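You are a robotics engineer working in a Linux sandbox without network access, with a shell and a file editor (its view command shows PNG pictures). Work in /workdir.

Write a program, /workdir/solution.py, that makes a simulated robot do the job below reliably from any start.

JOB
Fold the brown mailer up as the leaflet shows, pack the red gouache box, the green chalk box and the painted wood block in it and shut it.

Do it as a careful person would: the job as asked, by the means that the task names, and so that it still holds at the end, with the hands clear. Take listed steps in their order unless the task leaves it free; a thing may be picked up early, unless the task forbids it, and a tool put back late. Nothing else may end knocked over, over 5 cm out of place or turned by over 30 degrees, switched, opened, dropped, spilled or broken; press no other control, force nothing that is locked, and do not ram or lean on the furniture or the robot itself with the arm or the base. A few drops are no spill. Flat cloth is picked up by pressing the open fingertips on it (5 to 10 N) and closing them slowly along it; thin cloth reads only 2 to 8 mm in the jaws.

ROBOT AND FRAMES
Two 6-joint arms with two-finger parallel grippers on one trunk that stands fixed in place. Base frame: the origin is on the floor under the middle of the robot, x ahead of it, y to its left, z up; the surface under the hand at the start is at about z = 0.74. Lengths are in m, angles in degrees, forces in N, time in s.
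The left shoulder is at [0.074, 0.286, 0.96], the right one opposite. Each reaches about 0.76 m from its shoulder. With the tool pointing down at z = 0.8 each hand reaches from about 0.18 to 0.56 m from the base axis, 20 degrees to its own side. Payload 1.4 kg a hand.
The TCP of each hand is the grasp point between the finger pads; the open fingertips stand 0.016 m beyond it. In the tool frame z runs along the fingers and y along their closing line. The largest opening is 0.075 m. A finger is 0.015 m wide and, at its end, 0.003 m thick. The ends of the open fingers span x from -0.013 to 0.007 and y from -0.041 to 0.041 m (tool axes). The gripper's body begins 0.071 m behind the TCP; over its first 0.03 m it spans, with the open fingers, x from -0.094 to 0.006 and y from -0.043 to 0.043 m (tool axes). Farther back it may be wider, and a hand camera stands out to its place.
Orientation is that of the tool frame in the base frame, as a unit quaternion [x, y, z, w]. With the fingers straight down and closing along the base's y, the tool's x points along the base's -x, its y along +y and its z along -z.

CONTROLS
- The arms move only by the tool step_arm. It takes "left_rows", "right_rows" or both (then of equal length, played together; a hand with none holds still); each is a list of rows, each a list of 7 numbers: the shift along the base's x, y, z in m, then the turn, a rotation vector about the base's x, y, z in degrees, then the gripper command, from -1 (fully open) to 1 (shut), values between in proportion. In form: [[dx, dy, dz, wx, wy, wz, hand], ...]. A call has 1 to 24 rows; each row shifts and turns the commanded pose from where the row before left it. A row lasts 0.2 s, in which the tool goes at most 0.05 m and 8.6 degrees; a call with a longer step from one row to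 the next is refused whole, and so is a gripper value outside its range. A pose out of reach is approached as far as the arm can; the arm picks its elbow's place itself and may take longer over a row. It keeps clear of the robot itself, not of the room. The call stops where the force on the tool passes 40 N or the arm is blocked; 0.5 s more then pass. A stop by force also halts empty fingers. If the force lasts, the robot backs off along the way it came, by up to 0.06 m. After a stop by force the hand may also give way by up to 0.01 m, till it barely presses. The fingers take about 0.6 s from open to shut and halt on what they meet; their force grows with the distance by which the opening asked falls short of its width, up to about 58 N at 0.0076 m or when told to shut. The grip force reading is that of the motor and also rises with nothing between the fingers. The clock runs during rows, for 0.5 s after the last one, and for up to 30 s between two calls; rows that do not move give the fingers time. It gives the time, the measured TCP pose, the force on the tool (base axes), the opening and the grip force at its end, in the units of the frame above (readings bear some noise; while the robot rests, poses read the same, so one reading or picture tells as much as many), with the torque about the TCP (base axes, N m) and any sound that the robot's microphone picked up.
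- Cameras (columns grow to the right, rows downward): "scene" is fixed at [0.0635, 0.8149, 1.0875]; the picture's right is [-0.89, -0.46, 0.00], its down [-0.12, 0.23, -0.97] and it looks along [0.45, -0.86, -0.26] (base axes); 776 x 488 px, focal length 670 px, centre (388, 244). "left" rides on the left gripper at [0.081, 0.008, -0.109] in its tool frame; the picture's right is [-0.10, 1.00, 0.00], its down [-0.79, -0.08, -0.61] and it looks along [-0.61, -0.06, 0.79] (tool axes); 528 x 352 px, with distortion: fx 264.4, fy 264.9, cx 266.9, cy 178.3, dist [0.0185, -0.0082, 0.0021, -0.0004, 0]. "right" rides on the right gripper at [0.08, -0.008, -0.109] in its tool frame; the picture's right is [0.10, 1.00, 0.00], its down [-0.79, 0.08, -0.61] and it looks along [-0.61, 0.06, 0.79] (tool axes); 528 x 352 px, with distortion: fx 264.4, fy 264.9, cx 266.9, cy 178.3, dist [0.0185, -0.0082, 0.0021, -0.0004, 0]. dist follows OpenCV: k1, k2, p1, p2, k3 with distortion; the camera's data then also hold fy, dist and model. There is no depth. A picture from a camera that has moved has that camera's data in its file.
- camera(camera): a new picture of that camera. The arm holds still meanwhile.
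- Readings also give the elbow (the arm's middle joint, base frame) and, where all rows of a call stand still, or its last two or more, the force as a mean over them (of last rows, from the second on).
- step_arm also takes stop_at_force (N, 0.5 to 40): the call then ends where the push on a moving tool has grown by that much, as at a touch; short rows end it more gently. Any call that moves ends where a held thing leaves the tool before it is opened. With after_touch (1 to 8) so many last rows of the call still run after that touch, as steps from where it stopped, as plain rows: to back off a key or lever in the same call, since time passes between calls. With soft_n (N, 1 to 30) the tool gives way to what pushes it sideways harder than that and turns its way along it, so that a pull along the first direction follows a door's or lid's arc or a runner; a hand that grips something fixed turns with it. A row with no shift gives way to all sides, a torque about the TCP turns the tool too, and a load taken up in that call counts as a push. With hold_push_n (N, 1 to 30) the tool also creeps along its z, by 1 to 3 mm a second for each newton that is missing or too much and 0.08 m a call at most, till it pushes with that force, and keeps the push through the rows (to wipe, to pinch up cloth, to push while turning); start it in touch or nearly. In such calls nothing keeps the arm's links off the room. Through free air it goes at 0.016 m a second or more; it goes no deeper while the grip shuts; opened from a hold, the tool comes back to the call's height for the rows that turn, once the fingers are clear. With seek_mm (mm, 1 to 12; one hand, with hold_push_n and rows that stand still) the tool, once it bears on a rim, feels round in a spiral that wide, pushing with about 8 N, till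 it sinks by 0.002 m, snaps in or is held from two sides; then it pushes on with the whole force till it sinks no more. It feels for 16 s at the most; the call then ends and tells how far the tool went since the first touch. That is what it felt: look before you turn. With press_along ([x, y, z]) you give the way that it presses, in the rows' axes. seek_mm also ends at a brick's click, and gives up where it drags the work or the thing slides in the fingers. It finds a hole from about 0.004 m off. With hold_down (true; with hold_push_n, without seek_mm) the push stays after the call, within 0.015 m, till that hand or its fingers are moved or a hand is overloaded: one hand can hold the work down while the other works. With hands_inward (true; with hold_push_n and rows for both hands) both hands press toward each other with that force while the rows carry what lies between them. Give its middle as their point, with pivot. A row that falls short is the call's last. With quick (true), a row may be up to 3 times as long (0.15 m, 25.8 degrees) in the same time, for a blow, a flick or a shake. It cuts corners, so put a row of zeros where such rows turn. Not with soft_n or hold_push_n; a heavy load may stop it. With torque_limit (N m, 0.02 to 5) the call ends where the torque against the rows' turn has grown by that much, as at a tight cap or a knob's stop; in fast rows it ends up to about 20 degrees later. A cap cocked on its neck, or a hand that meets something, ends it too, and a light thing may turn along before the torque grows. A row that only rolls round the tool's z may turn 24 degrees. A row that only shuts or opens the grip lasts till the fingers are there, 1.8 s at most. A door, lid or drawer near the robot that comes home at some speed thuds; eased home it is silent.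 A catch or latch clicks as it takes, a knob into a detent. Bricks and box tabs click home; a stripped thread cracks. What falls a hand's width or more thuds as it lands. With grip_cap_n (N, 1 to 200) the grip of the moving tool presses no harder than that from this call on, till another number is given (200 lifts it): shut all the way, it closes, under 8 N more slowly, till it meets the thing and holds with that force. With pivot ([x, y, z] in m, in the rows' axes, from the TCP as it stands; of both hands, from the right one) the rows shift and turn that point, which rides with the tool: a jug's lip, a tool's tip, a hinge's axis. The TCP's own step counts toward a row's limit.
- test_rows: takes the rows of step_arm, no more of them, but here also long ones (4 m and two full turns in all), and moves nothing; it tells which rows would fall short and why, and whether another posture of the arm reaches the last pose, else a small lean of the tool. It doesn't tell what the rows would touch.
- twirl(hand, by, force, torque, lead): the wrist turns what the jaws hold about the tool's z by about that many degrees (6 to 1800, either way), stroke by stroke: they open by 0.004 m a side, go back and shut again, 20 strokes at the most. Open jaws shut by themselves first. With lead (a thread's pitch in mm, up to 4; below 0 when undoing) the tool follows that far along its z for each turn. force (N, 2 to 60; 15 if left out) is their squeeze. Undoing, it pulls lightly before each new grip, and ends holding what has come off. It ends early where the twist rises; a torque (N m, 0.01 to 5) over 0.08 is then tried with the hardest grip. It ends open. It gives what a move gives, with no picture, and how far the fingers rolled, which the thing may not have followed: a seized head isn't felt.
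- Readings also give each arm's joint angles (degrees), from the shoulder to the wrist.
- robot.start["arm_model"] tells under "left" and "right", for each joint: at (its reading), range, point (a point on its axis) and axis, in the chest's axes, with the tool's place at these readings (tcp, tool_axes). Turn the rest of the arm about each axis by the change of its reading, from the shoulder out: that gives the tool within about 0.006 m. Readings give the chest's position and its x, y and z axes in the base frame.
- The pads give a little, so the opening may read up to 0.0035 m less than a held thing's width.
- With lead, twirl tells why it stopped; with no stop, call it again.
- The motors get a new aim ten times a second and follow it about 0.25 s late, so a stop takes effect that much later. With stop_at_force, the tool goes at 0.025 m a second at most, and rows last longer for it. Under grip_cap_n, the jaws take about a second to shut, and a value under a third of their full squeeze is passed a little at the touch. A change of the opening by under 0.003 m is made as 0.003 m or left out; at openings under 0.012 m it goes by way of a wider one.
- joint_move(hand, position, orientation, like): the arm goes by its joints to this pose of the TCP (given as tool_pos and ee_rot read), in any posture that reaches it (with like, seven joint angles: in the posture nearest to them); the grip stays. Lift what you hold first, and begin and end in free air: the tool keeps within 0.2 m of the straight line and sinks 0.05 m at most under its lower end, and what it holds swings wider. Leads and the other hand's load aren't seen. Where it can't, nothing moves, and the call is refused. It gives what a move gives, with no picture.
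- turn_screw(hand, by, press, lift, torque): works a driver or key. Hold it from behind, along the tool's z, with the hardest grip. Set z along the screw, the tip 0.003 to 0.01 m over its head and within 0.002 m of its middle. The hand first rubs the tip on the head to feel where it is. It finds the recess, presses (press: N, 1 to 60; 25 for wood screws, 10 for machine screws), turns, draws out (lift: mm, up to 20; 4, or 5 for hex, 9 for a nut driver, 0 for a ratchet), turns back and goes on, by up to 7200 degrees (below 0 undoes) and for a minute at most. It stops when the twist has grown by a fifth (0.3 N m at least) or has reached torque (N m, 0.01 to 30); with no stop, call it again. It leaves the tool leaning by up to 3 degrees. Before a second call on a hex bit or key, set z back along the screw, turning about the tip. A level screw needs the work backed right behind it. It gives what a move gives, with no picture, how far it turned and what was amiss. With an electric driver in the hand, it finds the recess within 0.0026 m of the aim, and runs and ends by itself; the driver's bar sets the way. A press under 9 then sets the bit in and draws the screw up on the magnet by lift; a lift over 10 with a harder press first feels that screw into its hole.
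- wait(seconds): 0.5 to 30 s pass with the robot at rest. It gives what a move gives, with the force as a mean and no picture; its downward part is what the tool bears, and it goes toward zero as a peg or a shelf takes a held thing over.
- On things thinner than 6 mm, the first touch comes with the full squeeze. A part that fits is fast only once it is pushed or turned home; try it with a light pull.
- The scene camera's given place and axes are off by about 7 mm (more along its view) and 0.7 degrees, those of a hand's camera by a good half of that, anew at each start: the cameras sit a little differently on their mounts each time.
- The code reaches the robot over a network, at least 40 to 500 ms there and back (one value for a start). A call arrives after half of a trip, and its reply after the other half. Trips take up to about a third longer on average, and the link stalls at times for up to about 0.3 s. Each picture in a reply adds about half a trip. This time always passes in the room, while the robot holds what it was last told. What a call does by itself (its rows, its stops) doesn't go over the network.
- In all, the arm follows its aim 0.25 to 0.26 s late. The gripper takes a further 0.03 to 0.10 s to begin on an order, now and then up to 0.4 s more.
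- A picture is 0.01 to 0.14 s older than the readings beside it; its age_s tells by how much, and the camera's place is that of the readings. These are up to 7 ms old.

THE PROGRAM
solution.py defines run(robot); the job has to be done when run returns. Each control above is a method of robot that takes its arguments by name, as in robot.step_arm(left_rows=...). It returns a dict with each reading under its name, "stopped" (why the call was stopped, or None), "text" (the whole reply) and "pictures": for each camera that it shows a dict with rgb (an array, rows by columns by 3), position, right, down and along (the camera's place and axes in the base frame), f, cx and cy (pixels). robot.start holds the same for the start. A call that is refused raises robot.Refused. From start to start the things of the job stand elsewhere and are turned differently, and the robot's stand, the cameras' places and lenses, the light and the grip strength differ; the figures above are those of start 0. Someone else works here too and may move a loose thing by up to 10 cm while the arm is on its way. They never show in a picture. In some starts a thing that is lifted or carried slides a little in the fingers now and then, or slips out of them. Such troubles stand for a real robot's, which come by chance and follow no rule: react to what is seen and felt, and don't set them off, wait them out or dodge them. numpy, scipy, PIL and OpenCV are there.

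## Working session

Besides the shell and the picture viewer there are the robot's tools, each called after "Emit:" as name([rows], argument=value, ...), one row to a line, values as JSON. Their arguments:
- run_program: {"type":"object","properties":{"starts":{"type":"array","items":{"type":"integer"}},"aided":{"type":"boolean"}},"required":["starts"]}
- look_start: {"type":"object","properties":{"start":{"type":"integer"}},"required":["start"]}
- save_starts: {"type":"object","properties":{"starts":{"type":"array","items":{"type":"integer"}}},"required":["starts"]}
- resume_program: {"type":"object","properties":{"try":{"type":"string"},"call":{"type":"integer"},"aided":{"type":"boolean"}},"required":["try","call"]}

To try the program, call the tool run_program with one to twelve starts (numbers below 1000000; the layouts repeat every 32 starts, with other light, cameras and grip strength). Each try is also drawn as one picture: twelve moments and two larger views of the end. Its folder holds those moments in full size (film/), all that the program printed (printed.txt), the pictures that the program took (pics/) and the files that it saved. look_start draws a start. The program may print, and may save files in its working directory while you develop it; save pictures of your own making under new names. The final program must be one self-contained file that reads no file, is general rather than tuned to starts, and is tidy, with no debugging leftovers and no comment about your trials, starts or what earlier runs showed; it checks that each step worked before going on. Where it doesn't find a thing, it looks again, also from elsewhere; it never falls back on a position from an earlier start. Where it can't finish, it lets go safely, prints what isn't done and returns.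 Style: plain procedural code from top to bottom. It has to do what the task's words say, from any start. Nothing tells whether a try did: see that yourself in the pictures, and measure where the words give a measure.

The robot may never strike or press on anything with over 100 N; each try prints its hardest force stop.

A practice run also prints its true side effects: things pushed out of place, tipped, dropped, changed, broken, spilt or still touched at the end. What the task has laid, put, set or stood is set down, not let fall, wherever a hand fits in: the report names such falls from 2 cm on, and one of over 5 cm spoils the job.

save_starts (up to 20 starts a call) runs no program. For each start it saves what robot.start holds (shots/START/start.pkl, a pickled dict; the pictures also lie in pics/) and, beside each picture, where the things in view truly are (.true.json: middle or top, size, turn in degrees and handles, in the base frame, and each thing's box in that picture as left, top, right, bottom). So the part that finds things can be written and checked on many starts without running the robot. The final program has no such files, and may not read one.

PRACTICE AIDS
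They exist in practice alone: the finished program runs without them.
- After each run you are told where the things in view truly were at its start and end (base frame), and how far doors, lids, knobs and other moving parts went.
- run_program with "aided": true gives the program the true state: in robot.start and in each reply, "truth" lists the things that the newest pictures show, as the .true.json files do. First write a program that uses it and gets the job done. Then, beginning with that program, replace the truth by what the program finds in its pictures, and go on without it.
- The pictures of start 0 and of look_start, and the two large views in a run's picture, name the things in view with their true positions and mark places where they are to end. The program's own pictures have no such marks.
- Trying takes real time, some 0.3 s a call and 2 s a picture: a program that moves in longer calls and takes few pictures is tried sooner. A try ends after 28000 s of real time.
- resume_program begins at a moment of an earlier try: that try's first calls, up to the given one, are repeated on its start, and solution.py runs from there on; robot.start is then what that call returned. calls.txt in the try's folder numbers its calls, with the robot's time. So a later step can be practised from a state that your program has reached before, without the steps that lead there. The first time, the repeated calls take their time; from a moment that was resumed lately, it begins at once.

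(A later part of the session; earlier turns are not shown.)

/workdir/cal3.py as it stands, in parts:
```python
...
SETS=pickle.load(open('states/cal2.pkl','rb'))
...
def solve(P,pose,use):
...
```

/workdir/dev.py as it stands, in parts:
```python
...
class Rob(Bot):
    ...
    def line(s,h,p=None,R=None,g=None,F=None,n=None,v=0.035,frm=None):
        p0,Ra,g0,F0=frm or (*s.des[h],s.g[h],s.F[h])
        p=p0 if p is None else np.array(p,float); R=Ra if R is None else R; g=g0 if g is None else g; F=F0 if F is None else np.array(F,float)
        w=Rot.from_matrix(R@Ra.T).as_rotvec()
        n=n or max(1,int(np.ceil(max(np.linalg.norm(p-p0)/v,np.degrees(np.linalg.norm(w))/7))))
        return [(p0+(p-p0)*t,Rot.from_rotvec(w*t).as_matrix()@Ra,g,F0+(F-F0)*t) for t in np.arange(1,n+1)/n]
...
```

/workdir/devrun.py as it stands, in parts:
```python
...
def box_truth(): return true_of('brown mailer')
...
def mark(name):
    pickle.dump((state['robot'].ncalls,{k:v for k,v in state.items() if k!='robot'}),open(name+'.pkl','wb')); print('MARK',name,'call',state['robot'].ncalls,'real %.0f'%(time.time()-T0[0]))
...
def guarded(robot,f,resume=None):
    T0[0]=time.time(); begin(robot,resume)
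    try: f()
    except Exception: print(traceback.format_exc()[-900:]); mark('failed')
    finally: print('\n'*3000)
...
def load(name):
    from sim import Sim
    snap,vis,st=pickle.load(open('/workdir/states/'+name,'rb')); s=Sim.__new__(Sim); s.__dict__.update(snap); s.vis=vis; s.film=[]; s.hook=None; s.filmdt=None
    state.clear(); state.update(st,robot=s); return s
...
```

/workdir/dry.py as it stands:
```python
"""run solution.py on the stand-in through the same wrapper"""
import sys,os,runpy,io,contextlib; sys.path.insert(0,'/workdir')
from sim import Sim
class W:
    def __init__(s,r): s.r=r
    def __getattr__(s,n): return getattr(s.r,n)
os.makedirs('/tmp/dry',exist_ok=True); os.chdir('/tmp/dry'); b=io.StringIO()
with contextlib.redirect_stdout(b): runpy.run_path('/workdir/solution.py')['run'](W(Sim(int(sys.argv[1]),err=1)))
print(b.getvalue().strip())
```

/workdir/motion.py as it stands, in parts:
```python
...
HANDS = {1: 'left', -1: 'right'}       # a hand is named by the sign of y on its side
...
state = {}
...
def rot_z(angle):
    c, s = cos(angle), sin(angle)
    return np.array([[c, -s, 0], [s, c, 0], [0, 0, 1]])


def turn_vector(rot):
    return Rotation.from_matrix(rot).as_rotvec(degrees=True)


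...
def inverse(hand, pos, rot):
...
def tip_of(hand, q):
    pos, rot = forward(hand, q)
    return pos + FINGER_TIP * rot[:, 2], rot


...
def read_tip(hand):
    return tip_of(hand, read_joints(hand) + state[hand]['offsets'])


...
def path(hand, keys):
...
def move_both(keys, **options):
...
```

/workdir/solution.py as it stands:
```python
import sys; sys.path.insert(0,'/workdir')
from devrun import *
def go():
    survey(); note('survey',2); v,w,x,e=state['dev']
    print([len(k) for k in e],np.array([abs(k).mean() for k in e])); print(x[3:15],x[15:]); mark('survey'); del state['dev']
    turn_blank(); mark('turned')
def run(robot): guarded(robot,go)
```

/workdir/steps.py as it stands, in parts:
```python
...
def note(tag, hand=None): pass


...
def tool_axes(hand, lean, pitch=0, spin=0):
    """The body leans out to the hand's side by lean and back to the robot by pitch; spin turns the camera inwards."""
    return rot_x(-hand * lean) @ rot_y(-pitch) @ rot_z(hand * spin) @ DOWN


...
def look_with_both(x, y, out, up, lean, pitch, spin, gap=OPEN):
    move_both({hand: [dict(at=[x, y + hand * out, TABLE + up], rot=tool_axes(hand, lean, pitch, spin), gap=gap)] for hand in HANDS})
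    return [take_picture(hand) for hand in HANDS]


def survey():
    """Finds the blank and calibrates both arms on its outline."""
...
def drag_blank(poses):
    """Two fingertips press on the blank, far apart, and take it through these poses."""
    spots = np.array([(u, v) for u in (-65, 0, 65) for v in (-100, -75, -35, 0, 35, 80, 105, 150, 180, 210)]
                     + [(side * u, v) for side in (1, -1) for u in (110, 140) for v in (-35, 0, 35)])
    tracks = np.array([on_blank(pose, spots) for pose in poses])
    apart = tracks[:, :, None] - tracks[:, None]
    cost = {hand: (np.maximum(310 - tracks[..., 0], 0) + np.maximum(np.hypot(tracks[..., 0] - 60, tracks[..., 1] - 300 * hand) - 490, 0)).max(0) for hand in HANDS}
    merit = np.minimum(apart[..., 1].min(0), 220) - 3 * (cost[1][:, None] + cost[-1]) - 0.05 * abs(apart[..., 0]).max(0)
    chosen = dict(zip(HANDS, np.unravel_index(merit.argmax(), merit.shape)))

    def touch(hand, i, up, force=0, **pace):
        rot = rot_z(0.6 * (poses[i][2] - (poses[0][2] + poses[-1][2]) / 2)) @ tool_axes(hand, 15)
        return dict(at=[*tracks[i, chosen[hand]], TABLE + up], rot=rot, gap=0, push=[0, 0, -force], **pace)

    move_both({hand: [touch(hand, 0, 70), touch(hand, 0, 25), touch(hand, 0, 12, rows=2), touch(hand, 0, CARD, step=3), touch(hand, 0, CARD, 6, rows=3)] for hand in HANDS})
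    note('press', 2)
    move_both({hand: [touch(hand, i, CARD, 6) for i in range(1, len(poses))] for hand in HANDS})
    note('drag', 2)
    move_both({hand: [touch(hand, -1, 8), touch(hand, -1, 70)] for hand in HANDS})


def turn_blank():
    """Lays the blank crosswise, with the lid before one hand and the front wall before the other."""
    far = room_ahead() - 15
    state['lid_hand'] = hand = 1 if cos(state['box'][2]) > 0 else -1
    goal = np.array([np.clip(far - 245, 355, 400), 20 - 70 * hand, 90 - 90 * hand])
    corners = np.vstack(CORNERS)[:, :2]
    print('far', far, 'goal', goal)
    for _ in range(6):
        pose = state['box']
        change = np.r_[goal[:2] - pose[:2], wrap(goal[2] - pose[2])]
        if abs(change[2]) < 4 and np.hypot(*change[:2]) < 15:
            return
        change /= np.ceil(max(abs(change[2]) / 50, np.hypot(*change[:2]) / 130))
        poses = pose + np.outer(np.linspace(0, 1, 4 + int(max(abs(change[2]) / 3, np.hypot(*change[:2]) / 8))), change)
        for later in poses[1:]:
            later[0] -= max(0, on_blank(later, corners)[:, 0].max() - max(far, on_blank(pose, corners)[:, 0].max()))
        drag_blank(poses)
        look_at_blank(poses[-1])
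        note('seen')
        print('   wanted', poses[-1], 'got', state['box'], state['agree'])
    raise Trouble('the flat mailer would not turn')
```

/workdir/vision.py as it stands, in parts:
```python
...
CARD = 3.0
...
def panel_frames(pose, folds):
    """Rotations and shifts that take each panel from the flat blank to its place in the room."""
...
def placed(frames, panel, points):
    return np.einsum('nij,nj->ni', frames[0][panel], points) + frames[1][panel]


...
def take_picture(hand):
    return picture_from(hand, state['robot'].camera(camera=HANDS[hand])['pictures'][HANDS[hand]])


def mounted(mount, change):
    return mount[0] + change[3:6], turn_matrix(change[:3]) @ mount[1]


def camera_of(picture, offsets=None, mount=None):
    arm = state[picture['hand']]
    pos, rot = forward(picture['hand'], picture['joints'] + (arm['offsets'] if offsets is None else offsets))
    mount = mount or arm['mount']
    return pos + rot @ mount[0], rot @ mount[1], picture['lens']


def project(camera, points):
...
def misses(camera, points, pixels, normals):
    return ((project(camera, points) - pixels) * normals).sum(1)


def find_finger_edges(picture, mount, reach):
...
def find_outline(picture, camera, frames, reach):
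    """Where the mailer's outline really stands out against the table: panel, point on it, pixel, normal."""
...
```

```bash
cd /workdir && python3 - <<'E'
s=open('steps.py').read()
a=s.index("    def touch(hand, i, up"); b=s.index("def turn_blank")
s=s[:a]+'''    def touch(hand, i, up, force=0, pull=(0, 0), **pace):
        rot = rot_z(0.6 * (poses[i][2] - (poses[0][2] + poses[-1][2]) / 2)) @ tool_axes(hand, 15)
        return dict(at=[*tracks[i, chosen[hand]], TABLE + up], rot=rot, gap=0, push=[*pull, -force], **pace)

    def pulling(hand, i):
        way = tracks[i, chosen[hand]] - tracks[i - 1, chosen[hand]]
        return touch(hand, i, CARD, 5, friction[hand] * way / (np.linalg.norm(way) + 0.3) + extra[hand])

    move_both({hand: [touch(hand, 0, 70), touch(hand, 0, 25), touch(hand, 0, 12, rows=2), touch(hand, 0, CARD, step=3), touch(hand, 0, CARD, 5, rows=3)] for hand in HANDS})
    note('press', 2)
    friction, extra = {hand: 2.5 for hand in HANDS}, {hand: np.zeros(2) for hand in HANDS}
    for part in np.array_split(np.arange(1, len(poses)), 3) + [[-1, -1]]:
        move_both({hand: [pulling(hand, i) for i in part] for hand in HANDS})
        note('drag', 2)
        for hand in HANDS:
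            extra[hand] = np.clip(extra[hand] + 0.12 * (state[hand]['aim']['at'] - read_tip(hand)[0])[:2], -3, 3)
    move_both({hand: [touch(hand, -1, CARD, 3, rows=2), touch(hand, -1, 10), touch(hand, -1, 70)] for hand in HANDS})


'''+s[b:]
open('steps.py','w').write(s)
E
python3 dry.py 15 | tail -n +5
```

```text
far 785.0 goal [400. -50.   0.]
 22  27 press  l e(-2,-1,0) w0 F(0,1,7) g0 r e(-2,2,-1) w0 F(0,1,7) g0
 23  29 drag   l e(4,2,0) w1 F(3,0,5) g0 r e(-6,0,-1) w1 F(-3,-1,4) g0 box(3,0,7)
 24  30 drag   l e(1,3,0) w1 F(3,2,6) g0 r e(3,0,-1) w1 F(-3,1,4) g0 box(5,1,15)
 25  32 drag   l e(-1,3,0) w1 F(3,3,6) g0 r e(1,1,-1) w1 F(-2,2,4) g0 box(6,2,21)
 26  33 drag   l e(-1,3,0) w1 F(2,3,6) g0 r e(1,1,-1) w1 F(-2,2,4) g0
 30  36 seen   box(0,-1,0)
   wanted [399.4 -50.5 -43. ] got [404.  -47.6 -64.8] 409
 31  40 press  l e(0,1,0) w0 F(0,1,7) g0 r e(-2,2,-1) w1 F(-1,1,9) g0
 32  42 drag   l e(4,1,0) w1 F(2,-1,5) g0 r e(-5,1,-1) w1 F(-3,0,5) g0 box(1,2,6)
 33  43 drag   l e(4,3,0) w1 F(3,-1,5) g0 r e(2,2,-1) w1 F(-3,1,4) g0 box(2,4,13)
 34  45 drag   l e(-1,3,0) w1 F(3,0,5) g0 r e(2,3,-1) w1 F(-3,2,4) g0 box(1,4,19)
 35  46 drag   l e(-1,3,0) w1 F(3,1,6) g0 r e(2,3,-1) w1 F(-2,2,4) g0
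 39  49 seen   box(1,-1,0)
   wanted [402.  -48.8 -32.4] got [404.  -41.9 -46.1] 402
 40  53 press  l e(2,1,0) w0 F(0,1,8) g0 r e(-2,0,-1) w1 F(1,-1,2) g0
 41  55 drag   l e(4,0,0) w0 F(2,-2,5) g0 r e(-1,-2,-1) w0 F(-1,-3,4) g0 box(3,-3,9)
 42  57 drag   l e(2,0,0) w1 F(3,-1,5) g0 r e(1,2,-1) w1 F(-2,-1,4) g0 box(1,-5,21)
 43  59 drag   l e(-4,8,-3) w2 F(3,1,6) g0 r e(-1,0,-1) w0 F(-3,0,4) g0 box(-1,-6,31)
 44  60 drag   l e(-4,8,-3) w1 F(2,2,6) g0 r e(-1,0,-1) w0 F(-2,0,4) g0
 48  63 seen   box(1,-1,0)
   wanted [400. -50.   0.] got [402.8 -46.8 -14.6] 419
 49  67 press  l e(-1,3,0) w0 F(-1,2,11) g0 r e(-2,1,-1) w1 F(1,3,13) g0
 50  68 drag   l e(2,2,0) w1 F(2,3,5) g0 r e(-3,1,-1) w1 F(-1,-2,4) g0 box(0,-4,2)
 51  69 drag   l e(1,1,0) w1 F(2,2,5) g0 r e(-2,1,-1) w1 F(-2,-2,4) g0 box(-1,-6,4)
 52  70 drag   l e(1,2,0) w1 F(2,2,5) g0 r e(-1,0,-1) w1 F(-2,-2,4) g0 box(-1,-8,6)
 53  71 drag   l e(0,1,0) w1 F(2,2,6) g0 r e(-1,0,-1) w1 F(-2,-1,4) g0
 57  74 seen   box(0,-1,0)
   wanted [400. -50.  -0.] got [401.9 -53.9  -8.5] 407
 58  78 press  l e(-1,1,0) w0 F(-1,1,7) g0 r e(-1,2,-1) w1 F(0,1,8) g0
 59  79 drag   l e(1,2,0) w1 F(3,2,5) g0 r e(-3,1,-1) w1 F(-3,-1,5) g0 box(0,-1,1)
 60  80 drag   l e(4,2,0) w1 F(3,2,5) g0 r e(-2,1,-1) w1 F(-3,-1,5) g0 box(1,-1,3)
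 61  81 drag   l e(3,2,0) w1 F(3,2,5) g0 r e(-1,1,-1) w0 F(-3,0,5) g0 box(1,0,4)
 62  82 drag   l e(2,2,0) w1 F(3,2,6) g0 r e(-1,1,-1) w0 F(-2,0,5) g0
 66  85 seen   box(0,-1,0)
   wanted [400. -50.  -0.] got [402.8 -52.5  -3.9] 392
MARK turned call 66 real 52
```

```bash
cd /workdir && python3 - <<'E'
s=open('steps.py').read()
s=s.replace("""                     + [(side * u, v) for side in (1, -1) for u in (110, 140) for v in (-35, 0, 35)])""","""                     + [(side * u, v) for side in (1, -1) for u in (110, 140, 190, 215) for v in (-32, 0, 32)]
                     + [(side * 115, v) for side in (1, -1) for v in (-88, 88, 185)] + [(u, 268) for u in (-50, 0, 50)])""")
s=s.replace("merit = np.minimum(apart[..., 1].min(0), 220) - 3 * (cost[1][:, None] + cost[-1]) - 0.05 * abs(apart[..., 0]).max(0)","merit = np.minimum(apart[..., 1].min(0), 340) - 3 * (cost[1][:, None] + cost[-1])")
s=s.replace("np.maximum(310 - tracks","np.maximum(290 - tracks")
s=s.replace("    def touch(hand, i, up","    print(spots[chosen[1]], spots[chosen[-1]])\n    def touch(hand, i, up")
open('steps.py','w').write(s)
E
python3 dry.py 15 | tail -n +5 | grep -v drag
```

```text
far 785.0 goal [400. -50.   0.]
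[-115   88] [215 -32]
 22  27 press  l e(-1,-1,0) w0 F(1,1,9) g0 r e(-2,2,-1) w0 F(0,1,10) g0

    ~~~~~~~~~~^^
  File "/workdir/steps.py", line 132, in turn_blank
    ~~~~~~~~~~^^^^^^^
    move_both({hand: [touch(hand, -1, CARD, 3, rows=2), touch(hand, -1, 10), touch(hand, -1, 70)] for hand in HANDS})
    ~~~~~~~~~^^^^^^^^^^^^^^^^^^^^^^^^^^^^^^^^^^^^^^^^^^^^^^^^^^^^^^^^^^^^^^^^^^^^^^^^^^^^^^^^^^^^^^^^^^^^^^^^^^^^^^^^
  File "/workdir/motion.py", line 146, in move_both
    poses[hand] += [(*command_for(hand, point), point['gap']) for point in path(hand, keys[hand])]
                      ~~~~~~~~~~~^^^^^^^^^^^^^
  File "/workdir/motion.py", line 132, in command_for
    raise Trouble('a place is out of reach of the %s arm %s %s %s' % (HANDS[hand], point['at'].round(), q.round(), margin))
motion.Trouble: a place is out of reach of the right arm [ 535. -221.  780.] [ 5. 82. 14. 86. 75. -8.] -1.348614365882554

MARK failed call 26 real 16
```

```bash
cd /workdir && python3 - <<'E'
s=open('steps.py').read()
s=s.replace("""        rot = rot_z(0.6 * (poses[i][2] - (poses[0][2] + poses[-1][2]) / 2)) @ tool_axes(hand, 15)
        return dict(at=[*tracks[i, chosen[hand]], TABLE + up], rot=rot,""","""        x, y = tracks[i, chosen[hand]]
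        rot = tool_axes(hand, np.clip(22 - hand * y / 12, 0, 25), np.clip((x - 330) / 9, 0, 22))
        return dict(at=[x, y, TABLE + up], rot=rot,""")
open('steps.py','w').write(s)
E
python3 dry.py 15 | tail -n +5 | grep -v drag
```

```text
far 785.0 goal [400. -50.   0.]
[-115   88] [215 -32]
 22  26 press  l e(-2,-1,1) w0 F(-1,2,11) g0 r e(-2,1,-1) w1 F(0,0,8) g0
 30  36 seen   box(1,-1,0)
   wanted [399.4 -50.5 -43. ] got [395.9 -44.3 -53.3] 391
[-115  185] [115 -88]
 31  40 press  l e(1,2,1) w0 F(0,1,11) g0 r e(-2,-1,0) w1 F(0,0,5) g0
 39  49 seen   box(1,-2,0)
   wanted [397.9 -47.1 -26.7] got [409.  -41.5 -33.4] 440
[-50 268] [  65 -100]
 40  53 press  l e(-2,2,2) w0 F(-1,0,10) g0 r e(1,3,0) w1 F(1,1,9) g0
 48  62 seen   box(0,-1,0)
   wanted [400. -50.   0.] got [440.  -32.8 -24.7] 457
[-50 268] [   0 -100]
 49  67 press  l e(-2,2,2) w0 F(-1,0,11) g0 r e(0,2,0) w1 F(0,2,12) g0
 57  75 seen   box(1,-1,0)
   wanted [400. -50.   0.] got [438.4 -51.  -22.4] 448
[-50 268] [   0 -100]
 58  79 press  l e(-1,2,1) w0 F(-1,0,11) g0 r e(0,2,0) w1 F(0,2,12) g0
 66  87 seen   box(1,-1,0)
   wanted [400. -50.  -0.] got [437.3 -51.7 -21.5] 450
[-50 268] [   0 -100]
 67  91 press  l e(-1,2,1) w0 F(-1,0,12) g0 r e(0,3,0) w1 F(0,2,13) g0
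 75  99 seen   box(1,-1,0)
   wanted [400. -50.   0.] got [436.3 -52.1 -20.7] 448
Traceback (most recent call last):
  File "/workdir/devrun.py", line 72, in guarded
    try: f()
         ~^^
  File "/workdir/solution.py", line 6, in go
    turn_blank(); mark('turned')
    ~~~~~~~~~~^^
  File "/workdir/steps.py", line 137, in turn_blank
    raise Trouble('the flat mailer would not turn')
motion.Trouble: the flat mailer would not turn

MARK failed call 75 real 59
```

```bash
cd /workdir && python3 - <<'E'
s=open('steps.py').read()
a=s.index("    spots = np.array("); b=s.index("    tracks = ")
s=s[:a]+"    spots = np.array([(side * u, v) for side in (1, -1) for u, v in [(113, -90), (113, 90), (108, 185), (125, 0), (200, 0)]])\n"+s[b:]
s=s.replace("np.maximum(290 - tracks","np.maximum(240 - tracks").replace("- 490, 0)","- 510, 0)").replace("merit = np.minimum(apart[..., 1].min(0), 340) - 3 *","merit = np.minimum(apart[..., 1].min(0), 260) - 4 *")
s=s.replace("np.clip((x - 330) / 9, 0, 22))","np.clip((x - 330) / 8, 0, 25), np.clip(x - 340, -70, 0))")
open('steps.py','w').write(s)
E
python3 dry.py 15 | tail -n +5 | grep -v "drag\|press"
```

```text
far 785.0 goal [400. -50.   0.]
[-113   90] [200   0]
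 30  36 seen   box(1,-1,0)
   wanted [399.4 -50.5 -43. ] got [391.4 -45.8 -55.9] 386
[-113   90] [113 -90]
 39  49 seen   box(1,-1,0)
   wanted [395.7 -47.9 -27.9] got [393.6 -46.2 -33. ] 427
[-108  185] [113 -90]
 48  63 seen   box(1,-1,0)
   wanted [400. -50.  -0.] got [405.1 -41.8  -6. ] 411
[108 185] [113 -90]
 57  75 seen   box(1,-1,0)
   wanted [400. -50.   0.] got [402.2 -46.2  -1.9] 408
MARK turned call 57 real 55
```

Emit:
run_program(starts=[15], aided=true)

```text
start 15: the program ran to its end; ended at 95 s after 63 calls; force stops 0; side effects: none; picture: runs/017_start15/film.png
truly, at the start (base frame, m): brown mailer middle [0.4, -0.052, 0.741], turned -86.0 degrees; red gouache box middle [0.382, -0.353, 0.748], turned -162.0 degrees; brown mailer inside top [0.404, -0.051, 0.743], turned -86.0 degrees; green chalk box middle [0.55, -0.374, 0.748], turned -155.0 degrees; painted wood block middle [0.47, 0.342, 0.748], turned 14.0 degrees; brown mailer left front ear middle [0.303, 0.055, 0.741], turned to -0.0 degrees (shut 90.0, open 0.0); brown mailer left outer wall middle [0.391, 0.074, 0.741], turned to -0.0 degrees (shut 90.0, open 0.0); brown mailer left wall top middle [0.389, 0.111, 0.741], turned to 0.0 degrees (shut 90.0, open 0.0); brown mailer left inner wall middle [0.386, 0.149, 0.741], turned to 0.0 degrees (shut 90.0, open 0.0); brown mailer front wall middle [0.309, -0.058, 0.741], turned to 0.0 degrees (shut 90.0, open 0.0); brown mailer left back ear middle [0.482, 0.067, 0.741], turned to 0.0 degrees (shut 90.0, open 0.0); brown mailer right front ear middle [0.318, -0.17, 0.741], turned to -0.0 degrees (shut 90.0, open 0.0); brown mailer back wall middle [0.491, -0.045, 0.741], turned to -0.0 degrees (shut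 90.0, open 0.0); brown mailer right outer wall middle [0.408, -0.177, 0.741], turned to -0.0 degrees (shut 90.0, open 0.0); brown mailer left lid wing middle [0.573, 0.065, 0.741], turned to 0.0 degrees (shut 90.0, open 0.0); brown mailer right wall top middle [0.411, -0.215, 0.741], turned to 0.0 degrees (shut 90.0, open 0.0)
truly, at the end (base frame, m): brown mailer middle [0.391, -0.063, 0.742], turned -3.0 degrees; red gouache box middle [0.382, -0.353, 0.748], turned -162.0 degrees; brown mailer inside top [0.391, -0.059, 0.743], turned -3.0 degrees; green chalk box middle [0.55, -0.374, 0.748], turned -155.0 degrees; painted wood block middle [0.47, 0.342, 0.748], turned 14.0 degrees; brown mailer front wall middle [0.386, -0.153, 0.742], turned to -0.0 degrees (shut 90.0, open 0.0); brown mailer left lid wing middle [0.294, 0.122, 0.742], turned to 0.0 degrees (shut 90.0, open 0.0); brown mailer lid middle [0.399, 0.118, 0.741], turned to 0.0 degrees (shut 90.0, open 0.0); brown mailer left front ear middle [0.274, -0.147, 0.742], turned to 0.0 degrees (shut 90.0, open 0.0); brown mailer tuck flap middle [0.403, 0.203, 0.742], turned to 0.0 degrees (shut 90.0, open 0.0); brown mailer left outer wall middle [0.265, -0.057, 0.742], turned to -0.0 degrees (shut 90.0, open 0.0); brown mailer back wall middle [0.395, 0.028, 0.742], turned to 0.0 degrees (shut 90.0, open 0.0); brown mailer left back ear middle [0.282, 0.032, 0.742], turned to 0.0 degrees (shut 90.0, open 0.0); brown mailer left wall top middle [0.227, -0.055, 0.741], turned to -0.0 degrees (shut 90.0, open 0.0); brown mailer right front ear middle [0.499, -0.157, 0.742], turned to 0.0 degrees (shut 90.0, open 0.0); brown mailer right lid wing middle [0.504, 0.113, 0.741], turned to -0.0 degrees (shut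 90.0, open 0.0)
truly, parts that move: brown mailer left front ear turns from 90 (shut) to 0 (open) degrees: -0 at the start, -0 to -0 on the way, 0 at the end; brown mailer left outer wall turns from 90 (shut) to 0 (open) degrees: -0 at the start, -0 to -0 on the way, -0 at the end; brown mailer left wall top turns from 90 (shut) to 0 (open) degrees: 0 at the start, 0 to 0 on the way, -0 at the end; brown mailer left inner wall turns from 90 (shut) to 0 (open) degrees: 0 at the start, 0 to 0 on the way, -0 at the end; brown mailer front wall turns from 90 (shut) to 0 (open) degrees: 0 at the start, 0 to 0 on the way, -0 at the end; brown mailer left back ear turns from 90 (shut) to 0 (open) degrees: 0 at the start, 0 to 0 on the way, 0 at the end; brown mailer right front ear turns from 90 (shut) to 0 (open) degrees: -0 at the start, -0 to -0 on the way, 0 at the end; brown mailer back wall turns from 90 (shut) to 0 (open) degrees: -0 at the start, -0 to -0 on the way, 0 at the end
```

```bash
cd /workdir && ./last 200
```

```text
/workdir/runs/017_start15
 27  37 survey l e(-3,2,1) w1 F(2,-1,0) g75 r e(-1,4,-1) w1 F(0,0,-1) g75 box(-7,-13,-1)
[183, 242, 169, 39, 224, 194, 176, 179, 134, 96, 228, 179] [0.7 0.4 1.3 3.  0.9 1.3 1.3 0.7 1.  1.7 1.  1.7]
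[-0.6 -0.9  1.1 -1.2  3.6 -2.4  0.   0.2  0.   0.5  0.5 -2.4] [ 1.2 -0.9  0.  -3.1 -0.3  6.  -0.5  0.3 -0.  -1.1 -2.8 -3.3]
MARK survey call 27 real 117
far 783.0 goal [400. -50.   0.]
[-113   90] [200   0]
 28  45 press  l e(-2,1,3) w2 F(0,2,10) g0 r e(-1,-1,4) w1 F(0,0,10) g0
 29  47 drag   l e(2,0,3) w1 F(5,-2,6) g0 r e(-14,0,4) w3 F(-8,1,13) g0 box(-10,-12,8)
 30  49 drag   l e(1,1,3) w1 F(5,-1,4) g0 r e(16,-3,7) w4 F(-5,1,6) g0 box(-4,-14,24)
 31  51 drag   l e(0,0,2) w2 F(5,-1,4) g0 r e(3,4,7) w1 F(-6,3,9) g0 box(-10,-16,32)
 32  52 drag   l e(-4,0,2) w2 F(4,0,4) g0 r e(3,2,7) w1 F(-4,3,7) g0
 36  55 seen   box(-13,-14,-2)
   wanted [403.6 -44.6 -42.3] got [408.  -41.5 -50.1] 283
[-108  185] [113 -90]
 37  60 press  l e(2,1,3) w1 F(-1,0,12) g0 r e(-1,1,3) w1 F(1,-1,12) g0
 38  61 drag   l e(5,-4,3) w1 F(3,-4,6) g0 r e(-6,-3,3) w2 F(-6,-4,11) g0 box(-14,-13,4)
 39  63 drag   l e(0,3,2) w1 F(4,-4,7) g0 r e(-1,1,4) w1 F(-6,-3,10) g0 box(-14,-13,13)
 40  64 drag   l e(-4,3,1) w2 F(3,-2,4) g0 r e(4,3,5) w1 F(-6,-2,9) g0 box(-13,-15,21)
 41  65 drag   l e(-6,5,1) w2 F(4,-2,5) g0 r e(6,3,5) w2 F(-6,-2,8) g0
 45  68 seen   box(-15,-13,-2)
   wanted [404.  -45.8 -25. ] got [409.5 -43.9 -26.5] 269
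[-108  185] [113 -90]
 46  73 press  l e(1,-1,1) w1 F(-1,0,10) g0 r e(0,3,5) w1 F(0,0,13) g0
 47  74 drag   l e(2,0,1) w2 F(4,2,5) g0 r e(1,3,5) w1 F(-4,5,11) g0 box(-15,-15,6)
 48  76 drag   l e(1,0,1) w1 F(3,3,5) g0 r e(5,-2,6) w1 F(-3,5,9) g0 box(-15,-14,15)
 49  78 drag   l e(0,-1,1) w1 F(3,3,4) g0 r e(5,-3,6) w1 F(-3,5,9) g0 box(-16,-14,21)
 50  79 drag   l e(0,-1,1) w1 F(3,2,4) g0 r e(4,-3,6) w1 F(-1,6,10) g0
 54  82 seen   box(-12,-16,-1)
   wanted [400. -50.   0.] got [406.1 -42.1  -4.8] 258
[108 185] [113 -90]
 55  87 press  l e(0,0,3) w1 F(-1,-1,8) g0 r e(0,1,6) w1 F(-3,0,12) g0
 56  88 drag   l e(2,-2,4) w2 F(6,-1,6) g0 r e(0,1,6) w1 F(-4,0,11) g0
 57  89 drag   l e(4,-2,4) w2 F(5,-1,5) g0 r e(0,1,6) w1 F(-5,2,12) g0 box(-14,-18,0)
 58  90 drag   l e(1,-2,3) w2 F(6,-1,5) g0 r e(1,-1,6) w1 F(-6,4,13) g0 box(-15,-20,2)
 59  91 drag   l e(0,-2,3) w2 F(5,0,5) g0 r e(1,-1,6) w1 F(-5,2,12) g0
 63  94 seen   box(-14,-11,-2)
   wanted [400. -50.   0.] got [405.3 -52.1  -0.6] 190
MARK turned call 63 real 341
```

```bash
cd /workdir && cat > cal4.py <<'E'
from vision import *
import pickle,sys
np.set_printoptions(precision=1,suppress=True,linewidth=220)
def own(p,pose,c0,reaches=[30,25,15,8,5,3,3]):
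    x=np.zeros(6); cam=lambda x:(*mounted(c0,x),p['lens']); fr=panel_frames(pose,{})
    for reach in reaches:
        pn,X,T,N=find_outline(p,cam(x),fr,reach); Wd=placed(fr,pn,X)
        r=least_squares(lambda x:np.r_[misses(cam(x),Wd,T,N),x[3:]/15],x,loss='cauchy',f_scale=max(reach/4,.5)); x=r.x
    return cam(x),r.fun[:-3],(pn,X,T,N),r.jac
if __name__=='__main__':
    n,st=pickle.load(open('runs/017_start15/survey.pkl','rb')); state.update(st); views,wide,x,err=st['dev']; true=np.array([400,-52,-86.])
    for h in HANDS:
        for i,(p,_) in enumerate(views):
            if p['hand']!=h: continue
            c,res,obs,J=own(p,x[:3],camera_of(p)[:2]); m=state[h]['mount']
            R=c[1]@m[1].T; tip=c[0]-R@m[0]+16*R[:,2]; t0,R0=tip_of(h,p['joints']+state[h]['offsets']); tr,Rr=tip_of(h,p['joints'])
            G=rot_z(true[2]-x[2]); tt=G@(tip-[*x[:2],0])+[*true[:2],0]
            print(h,i,len(res),'%.2f'%abs(res).mean(),'q',p['joints'].round().astype(int),'vs model',tip-t0,turn_vector(R@R0.T),'vs read',tt-tr,'dq',inverse(h,tt-16*(G@R)[:,2],G@R)[0]-p['joints'])
E
python3 cal4.py
```

```text
1 0 182 0.36 q [ 21   9 100  71  89  21] vs model [0.6 0.4 0.3] [ 0.1 -0.2 -0.1] vs read [ 4.5  4.9 -1.4] dq [ 1.5 -0.4  0.4 -1.2  3.8 -1.8]
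1 2 168 0.37 q [ 16  28 100  43  58  19] vs model [ 0.7 -2.2  0.4] [-0.1 -0.2 -0.1] vs read [ 2.5 -0.8 -6.1] dq [ 1.7 -0.5  0.4 -1.6  3.7 -1.5]
1 4 224 0.34 q [ 25  43  66  72  79 -46] vs model [-0.9  0.3  0.3] [-0.4 -0.2 -0.1] vs read [5.6 1.1 1.4] dq [ 1.2 -0.8  0.9 -1.4  3.4 -2.1]
1 6 178 0.37 q [ 31  20 109  31  86   9] vs model [-0.2  0.4  0.1] [0.4 0.2 0.4] vs read [5.2 2.5 0.5] dq [ 1.4 -0.  -0.2 -0.4  4.2 -1.5]
1 8 133 0.23 q [11 50 77 57 45 26] vs model [-0.9 -1.2 -1. ] [-0.3 -0.1 -0.3] vs read [-2.1 -1.9 -9.5] dq [ 1.5 -0.6  0.9 -1.9  3.4 -1.9]
1 10 229 0.36 q [ 22  41  81  57  74 -19] vs model [-0.2  0.9 -0.8] [ 0.2 -0.  -0.1] vs read [ 4.9  3.  -2.1] dq [ 1.3 -0.3  0.3 -1.1  3.9 -2. ]
-1 1 245 0.26 q [33 17 90 73 90 33] vs model [ 0.3  0.7 -0.2] [-0.1  0.1 -0.2] vs read [-0.9  8.4  2.9] dq [ 0.5 -3.7  3.6 -3.8 -0.3  6.8]
-1 3 151 0.27 q [  7  27 102  47  57   8] vs model [-0.3  0.6  1.2] [ 1.5 -1.   1.3] vs read [0.2 1.3 8.3] dq [-1.  -3.6  4.3 -4.5 -2.   3.6]
-1 5 198 0.28 q [ 17  39  74  70  79 -53] vs model [-1.5 -2.5 -3.9] [ 0.9 -0.5  0.8] vs read [-4.5 -0.9  0.9] dq [-0.8 -5.2  7.9 -7.  -1.1  4.6]
-1 7 181 0.34 q [ 23  14 116  30  83   1] vs model [-2.  -0.6 -0.1] [ 0.2 -0.1 -0.2] vs read [-3.   5.   8.7] dq [-0.  -4.3  4.3 -4.2 -0.3  6.4]
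-1 9 108 0.27 q [ 4 51 76 65 46 16] vs model [-3.1 -0.7 -2. ] [ 0.8 -0.2  0.4] vs read [-2.6 -1.6  3.4] dq [-0.9 -3.8  6.3 -5.5 -1.   4.3]
-1 11 191 0.33 q [ 14  37  88  57  74 -27] vs model [ 1.5 -2.4 -3.3] [ 0.4 -1.   0.5] vs read [0.6 0.2 1.3] dq [-0.7 -4.2  6.2 -6.7 -0.5  4.9]
```

```bash
cd /workdir && cat > cal5.py <<'E'
from cal3 import *
import matplotlib; matplotlib.use('Agg'); import matplotlib.pyplot as plt
fig,ax=plt.subplots(6,5,figsize=(14,11)); r=0
for st,(pose,P) in SETS.items():
    z,e=solve(P,pose,(1,1,0))
    for h,x in((1,z[3:33]),(-1,z[33:])):
        Q=[p for p in P if p['hand']==h and len(p['res'])>100]; D=[]
        for p in Q:
            m=mounted(p['mount'],x[6:12]); c=p['own']; R=c[1]@m[1].T; D.append(inverse(h,c[0]-R@m[0],R)[0]-p['joints'])
        D=np.array(D); G=np.array([p['g'] for p in Q]); L=np.array([p['lag'] for p in Q])
        for k,(y,g,l) in enumerate([(D[:,0],np.array([p['joints'][0] for p in Q]),L[:,0]),(D[:,1],G[:,1],L[:,1]),(D[:,1:4].sum(1),G[:,3],L[:,3]),(D[:,4],G[:,4],L[:,4]),(D[:,5],G[:,5],L[:,5])]):
            ax[r,k].scatter(g,y,c=np.where(l>0,'r','b')); m=np.median(y); ax[r,k].set_ylim(m-2,m+2)
        r+=1
for k,t in enumerate(['J1 vs q1','J2 vs g','pitch vs g4','J5 vs g','J6 vs g']): ax[0,k].set_title(t)
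plt.tight_layout(); plt.savefig('v/p.png',dpi=80)
E
python3 cal5.py 2>&1 | tail -3
```

```text
    import matplotlib; matplotlib.use('Agg'); import matplotlib.pyplot as plt
    ^^^^^^^^^^^^^^^^^
ModuleNotFoundError: No module named 'matplotlib'
```

View /workdir/v/p.png

```text
The path /workdir/v/p.png does not exist. Please provide a valid path.
```

```bash
cd /workdir && cat > plot.py <<'E'
import cv2,numpy as np
def panel(x,y,col,title='',span=2,size=(230,130),xr=None):
    w,h=size; im=np.full((h,w,3),255,'u1'); x=np.asarray(x,float); y=np.asarray(y,float); a,b=xr or (x.min(),x.max()); m=np.median(y)
    X=lambda v:int(10+(v-a)/(b-a+1e-9)*(w-20)); Y=lambda v:int(h/2-(v-m)/span*h/2)
    if a<0<b: cv2.line(im,(X(0),0),(X(0),h),(200,200,200))
    for k in(-span/2,0,span/2): cv2.line(im,(0,Y(m+k)),(w,Y(m+k)),(225,225,225))
    for u,v,c in zip(x,y,col): cv2.circle(im,(X(u),Y(v)),3,(0,0,255) if c else (255,0,0),-1)
    cv2.putText(im,'%s %.2f..%.2f'%(title,a,b),(3,11),0,.38,(0,0,0)); cv2.rectangle(im,(0,0),(w-1,h-1),(0,0,0)); return im
def grid(rows,name='v/p.png'): cv2.imwrite('/workdir/'+name,np.vstack([np.hstack(r) for r in rows]))
E
cat > cal5.py <<'E'
from cal3 import *
from plot import *
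rows=[]
for st,(pose,P) in SETS.items():
    for h in HANDS:
        Q=[p for p in P if p['hand']==h]; p=Q[0]; X,T,N=p['fing']
        x=least_squares(lambda x:np.r_[((project((*mounted(p['mount'],x),p['lens']),X)-T)*N).sum(1),x/[.25,.25,.25,3,3,3]],np.zeros(6),loss='soft_l1').x
        Q=[p for p in Q if len(p['res'])>100 and abs(p['res']).mean()<.6]; D=[]
        for p in Q:
            m=mounted(p['mount'],x); c=p['own']; R=c[1]@m[1].T; D.append(inverse(h,c[0]-R@m[0],R)[0]-p['joints'])
        D=np.array(D); G=np.array([p['g'] for p in Q]); L=np.array([p['lag'] for p in Q])
        rows.append([panel(g,y,l>0,t) for t,y,g,l in [('J1/q1',D[:,0],np.array([p['joints'][0] for p in Q]),L[:,0]),('J2/g',D[:,1],G[:,1],L[:,1]),('pitch/g4',D[:,1:4].sum(1),G[:,3],L[:,3]),('J5/g',D[:,4],G[:,4],L[:,4]),('J6/g',D[:,5],G[:,5],L[:,5])]])
grid(rows)
E
sed -i 's/^if __name__==.__main__.:$/if __name__=="__main__":/' cal3.py; python3 cal5.py 2>&1 | tail -3
```

```text
g [ 0.    8.    4.77 -0.    0.06 -0.  ] sd [0.   1.37 0.25 0.25 0.09 0.01] q sd [16.96 10.22 16.55 14.36  8.64 27.16]
```

View /workdir/v/p.png

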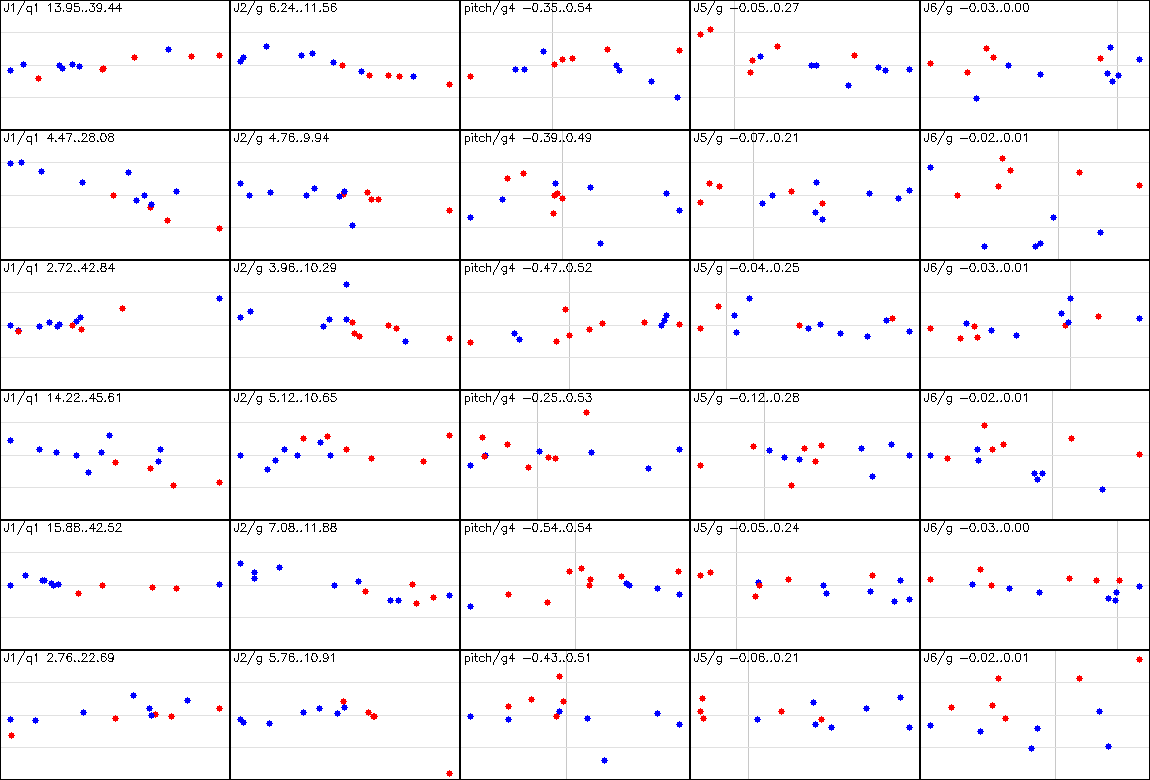

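```bash
cd /workdir && cat > solution.py <<'E'
import sys; sys.path.insert(0,'/workdir')
from devrun import *
def go():
    P=look_with_both(350,-30,190,200,0,0,-30); q0={}
    for h in HANDS: q0[h]=inverse(h,np.array([370,-30+180*h,TABLE+215]),tool_axes(h,10,5,-20))[0]
    print(q0)
    for j,span in enumerate([14,10,12,20,24,66]):
        for t in [-1,-.5,0,.5,1,.5,0,-.5]:
            keys={}
            for h in HANDS:
                q=q0[h].copy(); q[j]+=t*span*(h if j in(0,4) else 1); at,rot=tip_of(h,q); keys[h]=[dict(at=at,rot=rot,gap=0,rows=3)]
            move_both(keys)
            for h in HANDS:
                p=take_picture(h); p.update(j=j,t=t,cmd=inverse(h,*state[h]['command'])[0],aim=state[h]['joints']); P.append(p)
    for p in P: p['rgb']=p['rgb'].astype('u1'); p['warmth']=p['warmth'].astype('f2'); del p['blueness']
    state['P']=P; state['true']=box_truth(); mark('sweep')
def run(robot): guarded(robot,go)
E
python3 dry.py 15
```

```text
{1: array([21.9, 17.7, 89.3, 64.6, 82.6,  2.9]), -1: array([12.6, 14.1, 93.8, 64.9, 81.4, -6.4])}
MARK sweep call 147 real 43
```

Emit:
run_program(starts=[15], aided=true)

```text
start 15: the program ran to its end; ended at 84 s after 147 calls; force stops 0; side effects: none; picture: runs/018_start15/film.png
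truly, at the start (base frame, m): brown mailer middle [0.4, -0.052, 0.741], turned -86.0 degrees; red gouache box middle [0.382, -0.353, 0.748], turned -162.0 degrees; brown mailer inside top [0.404, -0.051, 0.743], turned -86.0 degrees; green chalk box middle [0.55, -0.374, 0.748], turned -155.0 degrees; painted wood block middle [0.47, 0.342, 0.748], turned 14.0 degrees; brown mailer left front ear middle [0.303, 0.055, 0.741], turned to -0.0 degrees (shut 90.0, open 0.0); brown mailer left outer wall middle [0.391, 0.074, 0.741], turned to -0.0 degrees (shut 90.0, open 0.0); brown mailer left wall top middle [0.389, 0.111, 0.741], turned to 0.0 degrees (shut 90.0, open 0.0); brown mailer left inner wall middle [0.386, 0.149, 0.741], turned to 0.0 degrees (shut 90.0, open 0.0); brown mailer front wall middle [0.309, -0.058, 0.741], turned to 0.0 degrees (shut 90.0, open 0.0); brown mailer left back ear middle [0.482, 0.067, 0.741], turned to 0.0 degrees (shut 90.0, open 0.0); brown mailer right front ear middle [0.318, -0.17, 0.741], turned to -0.0 degrees (shut 90.0, open 0.0); brown mailer back wall middle [0.491, -0.045, 0.741], turned to -0.0 degrees (shut 90.0, open 0.0); brown mailer right outer wall middle [0.408, -0.177, 0.741], turned to -0.0 degrees (shut 90.0, open 0.0); brown mailer left lid wing middle [0.573, 0.065, 0.741], turned to 0.0 degrees (shut 90.0, open 0.0); brown mailer right wall top middle [0.411, -0.215, 0.741], turned to 0.0 degrees (shut 90.0, open 0.0)
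truly, at the end (base frame, m): brown mailer middle [0.4, -0.052, 0.741], turned -86.0 degrees; red gouache box middle [0.382, -0.353, 0.748], turned -162.0 degrees; brown mailer inside top [0.404, -0.051, 0.743], turned -86.0 degrees; green chalk box middle [0.55, -0.374, 0.748], turned -155.0 degrees; painted wood block middle [0.47, 0.342, 0.748], turned 14.0 degrees; brown mailer right wall top middle [0.411, -0.215, 0.741], turned to 0.0 degrees (shut 90.0, open 0.0); brown mailer left inner wall middle [0.386, 0.149, 0.741], turned to 0.0 degrees (shut 90.0, open 0.0); brown mailer right inner wall middle [0.413, -0.252, 0.741], turned to 0.0 degrees (shut 90.0, open 0.0); brown mailer right outer wall middle [0.408, -0.177, 0.741], turned to -0.0 degrees (shut 90.0, open 0.0); brown mailer left wall top middle [0.389, 0.111, 0.741], turned to 0.0 degrees (shut 90.0, open 0.0); brown mailer right front ear middle [0.318, -0.17, 0.741], turned to -0.0 degrees (shut 90.0, open 0.0); brown mailer left outer wall middle [0.391, 0.074, 0.741], turned to -0.0 degrees (shut 90.0, open 0.0); brown mailer left back ear middle [0.482, 0.067, 0.741], turned to 0.0 degrees (shut 90.0, open 0.0); brown mailer right back ear middle [0.497, -0.158, 0.741], turned to 0.0 degrees (shut 90.0, open 0.0); brown mailer left front ear middle [0.303, 0.055, 0.741], turned to -0.0 degrees (shut 90.0, open 0.0); brown mailer front wall middle [0.309, -0.058, 0.741], turned to 0.0 degrees (shut 90.0, open 0.0)
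truly, parts that move: brown mailer left front ear turns from 90 (shut) to 0 (open) degrees: -0 at the start, -0 to -0 on the way, -0 at the end; brown mailer left outer wall turns from 90 (shut) to 0 (open) degrees: -0 at the start, -0 to -0 on the way, -0 at the end; brown mailer left wall top turns from 90 (shut) to 0 (open) degrees: 0 at the start, 0 to 0 on the way, 0 at the end; brown mailer left inner wall turns from 90 (shut) to 0 (open) degrees: 0 at the start, 0 to 0 on the way, 0 at the end; brown mailer front wall turns from 90 (shut) to 0 (open) degrees: 0 at the start, 0 to 0 on the way, 0 at the end; brown mailer left back ear turns from 90 (shut) to 0 (open) degrees: 0 at the start, 0 to 0 on the way, 0 at the end; brown mailer right front ear turns from 90 (shut) to 0 (open) degrees: -0 at the start, -0 to -0 on the way, -0 at the end; brown mailer back wall turns from 90 (shut) to 0 (open) degrees: -0 at the start, -0 to -0 on the way, -0 at the end
```

```bash
cd /workdir && ./last 200; cat > cal6.py <<'E'
from cal4 import *
from plot import *
n,st=pickle.load(open(sys.argv[1]+'/sweep.pkl','rb')); state.update(st); true=st['true']; print(true); rows=[]; OUT={}
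for h in HANDS:
    Q=[p for p in st['P'] if p['hand']==h]
    for p in Q: p['rgb']=p['rgb'].astype('f4'); p['warmth']=p['warmth'].astype('f4')
    m0=state[h]['mount']; x=np.zeros(6)
    for reach in[16,10,5,3]:
        F=[find_finger_edges(p,mounted(m0,x),reach) for p in Q[:8]]
        x=least_squares(lambda x:np.r_[np.concatenate([misses((*mounted(m0,x),Q[0]['lens']),*f) for f in F])*.5,x/[.25,.25,.25,3,3,3]],x,loss='soft_l1').x
    m=state[h]['mount']=mounted(m0,x); print(x); off=np.zeros(6)
    for p in Q:
        c,res,obs,J=own(p,true,camera_of(p,off)[:2]); R=c[1]@m[1].T; p['dq']=inverse(h,c[0]-R@m[0],R)[0]-p['joints']; p['n']=len(res); p['e']=abs(res).mean(); p['tool']=(c[0]-R@m[0],R); p['obs']=obs
        if p['n']>120 and p['e']<.5: off=p['dq']
        del p['rgb'],p['warmth']
    Q=[p for p in Q[1:] if p['n']>70 and p['e']<.5]; OUT[h]=(Q,m); print(h,len(Q),np.median([p['dq'] for p in Q],0))
    for k in range(6):
        r=[]
        for j in range(6):
            S=[p for p in Q if p['j']==j]; r.append(panel([p['joints'][j] for p in S],[p['dq'][k] for p in S],[p['cmd'][j]>p['joints'][j] for p in S],'%d dq%d/q%d'%(h,k+1,j+1),size=(170,80)))
        rows.append(r)
grid(rows); pickle.dump((true,OUT),open(sys.argv[1]+'/dq.pkl','wb'))
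E
python3 cal6.py runs/018_start15
```

```text
/workdir/runs/018_start15
{1: array([21.9, 17.7, 89.3, 64.6, 82.6,  2.9]), -1: array([12.6, 14.1, 93.8, 64.9, 81.4, -6.4])}
MARK sweep call 147 real 287
[400. -52. -86.]
[-0.  -0.1 -0.1  1.6  0.2 -1.8]
1 48 [ 1.4 -0.1 -0.2 -0.3  3.7 -2. ]
[-0.  -0.1 -0.  -1.4 -2.8 -2.6]
-1 48 [-0.9 -4.2  4.1 -3.9 -1.2  4.4]
```

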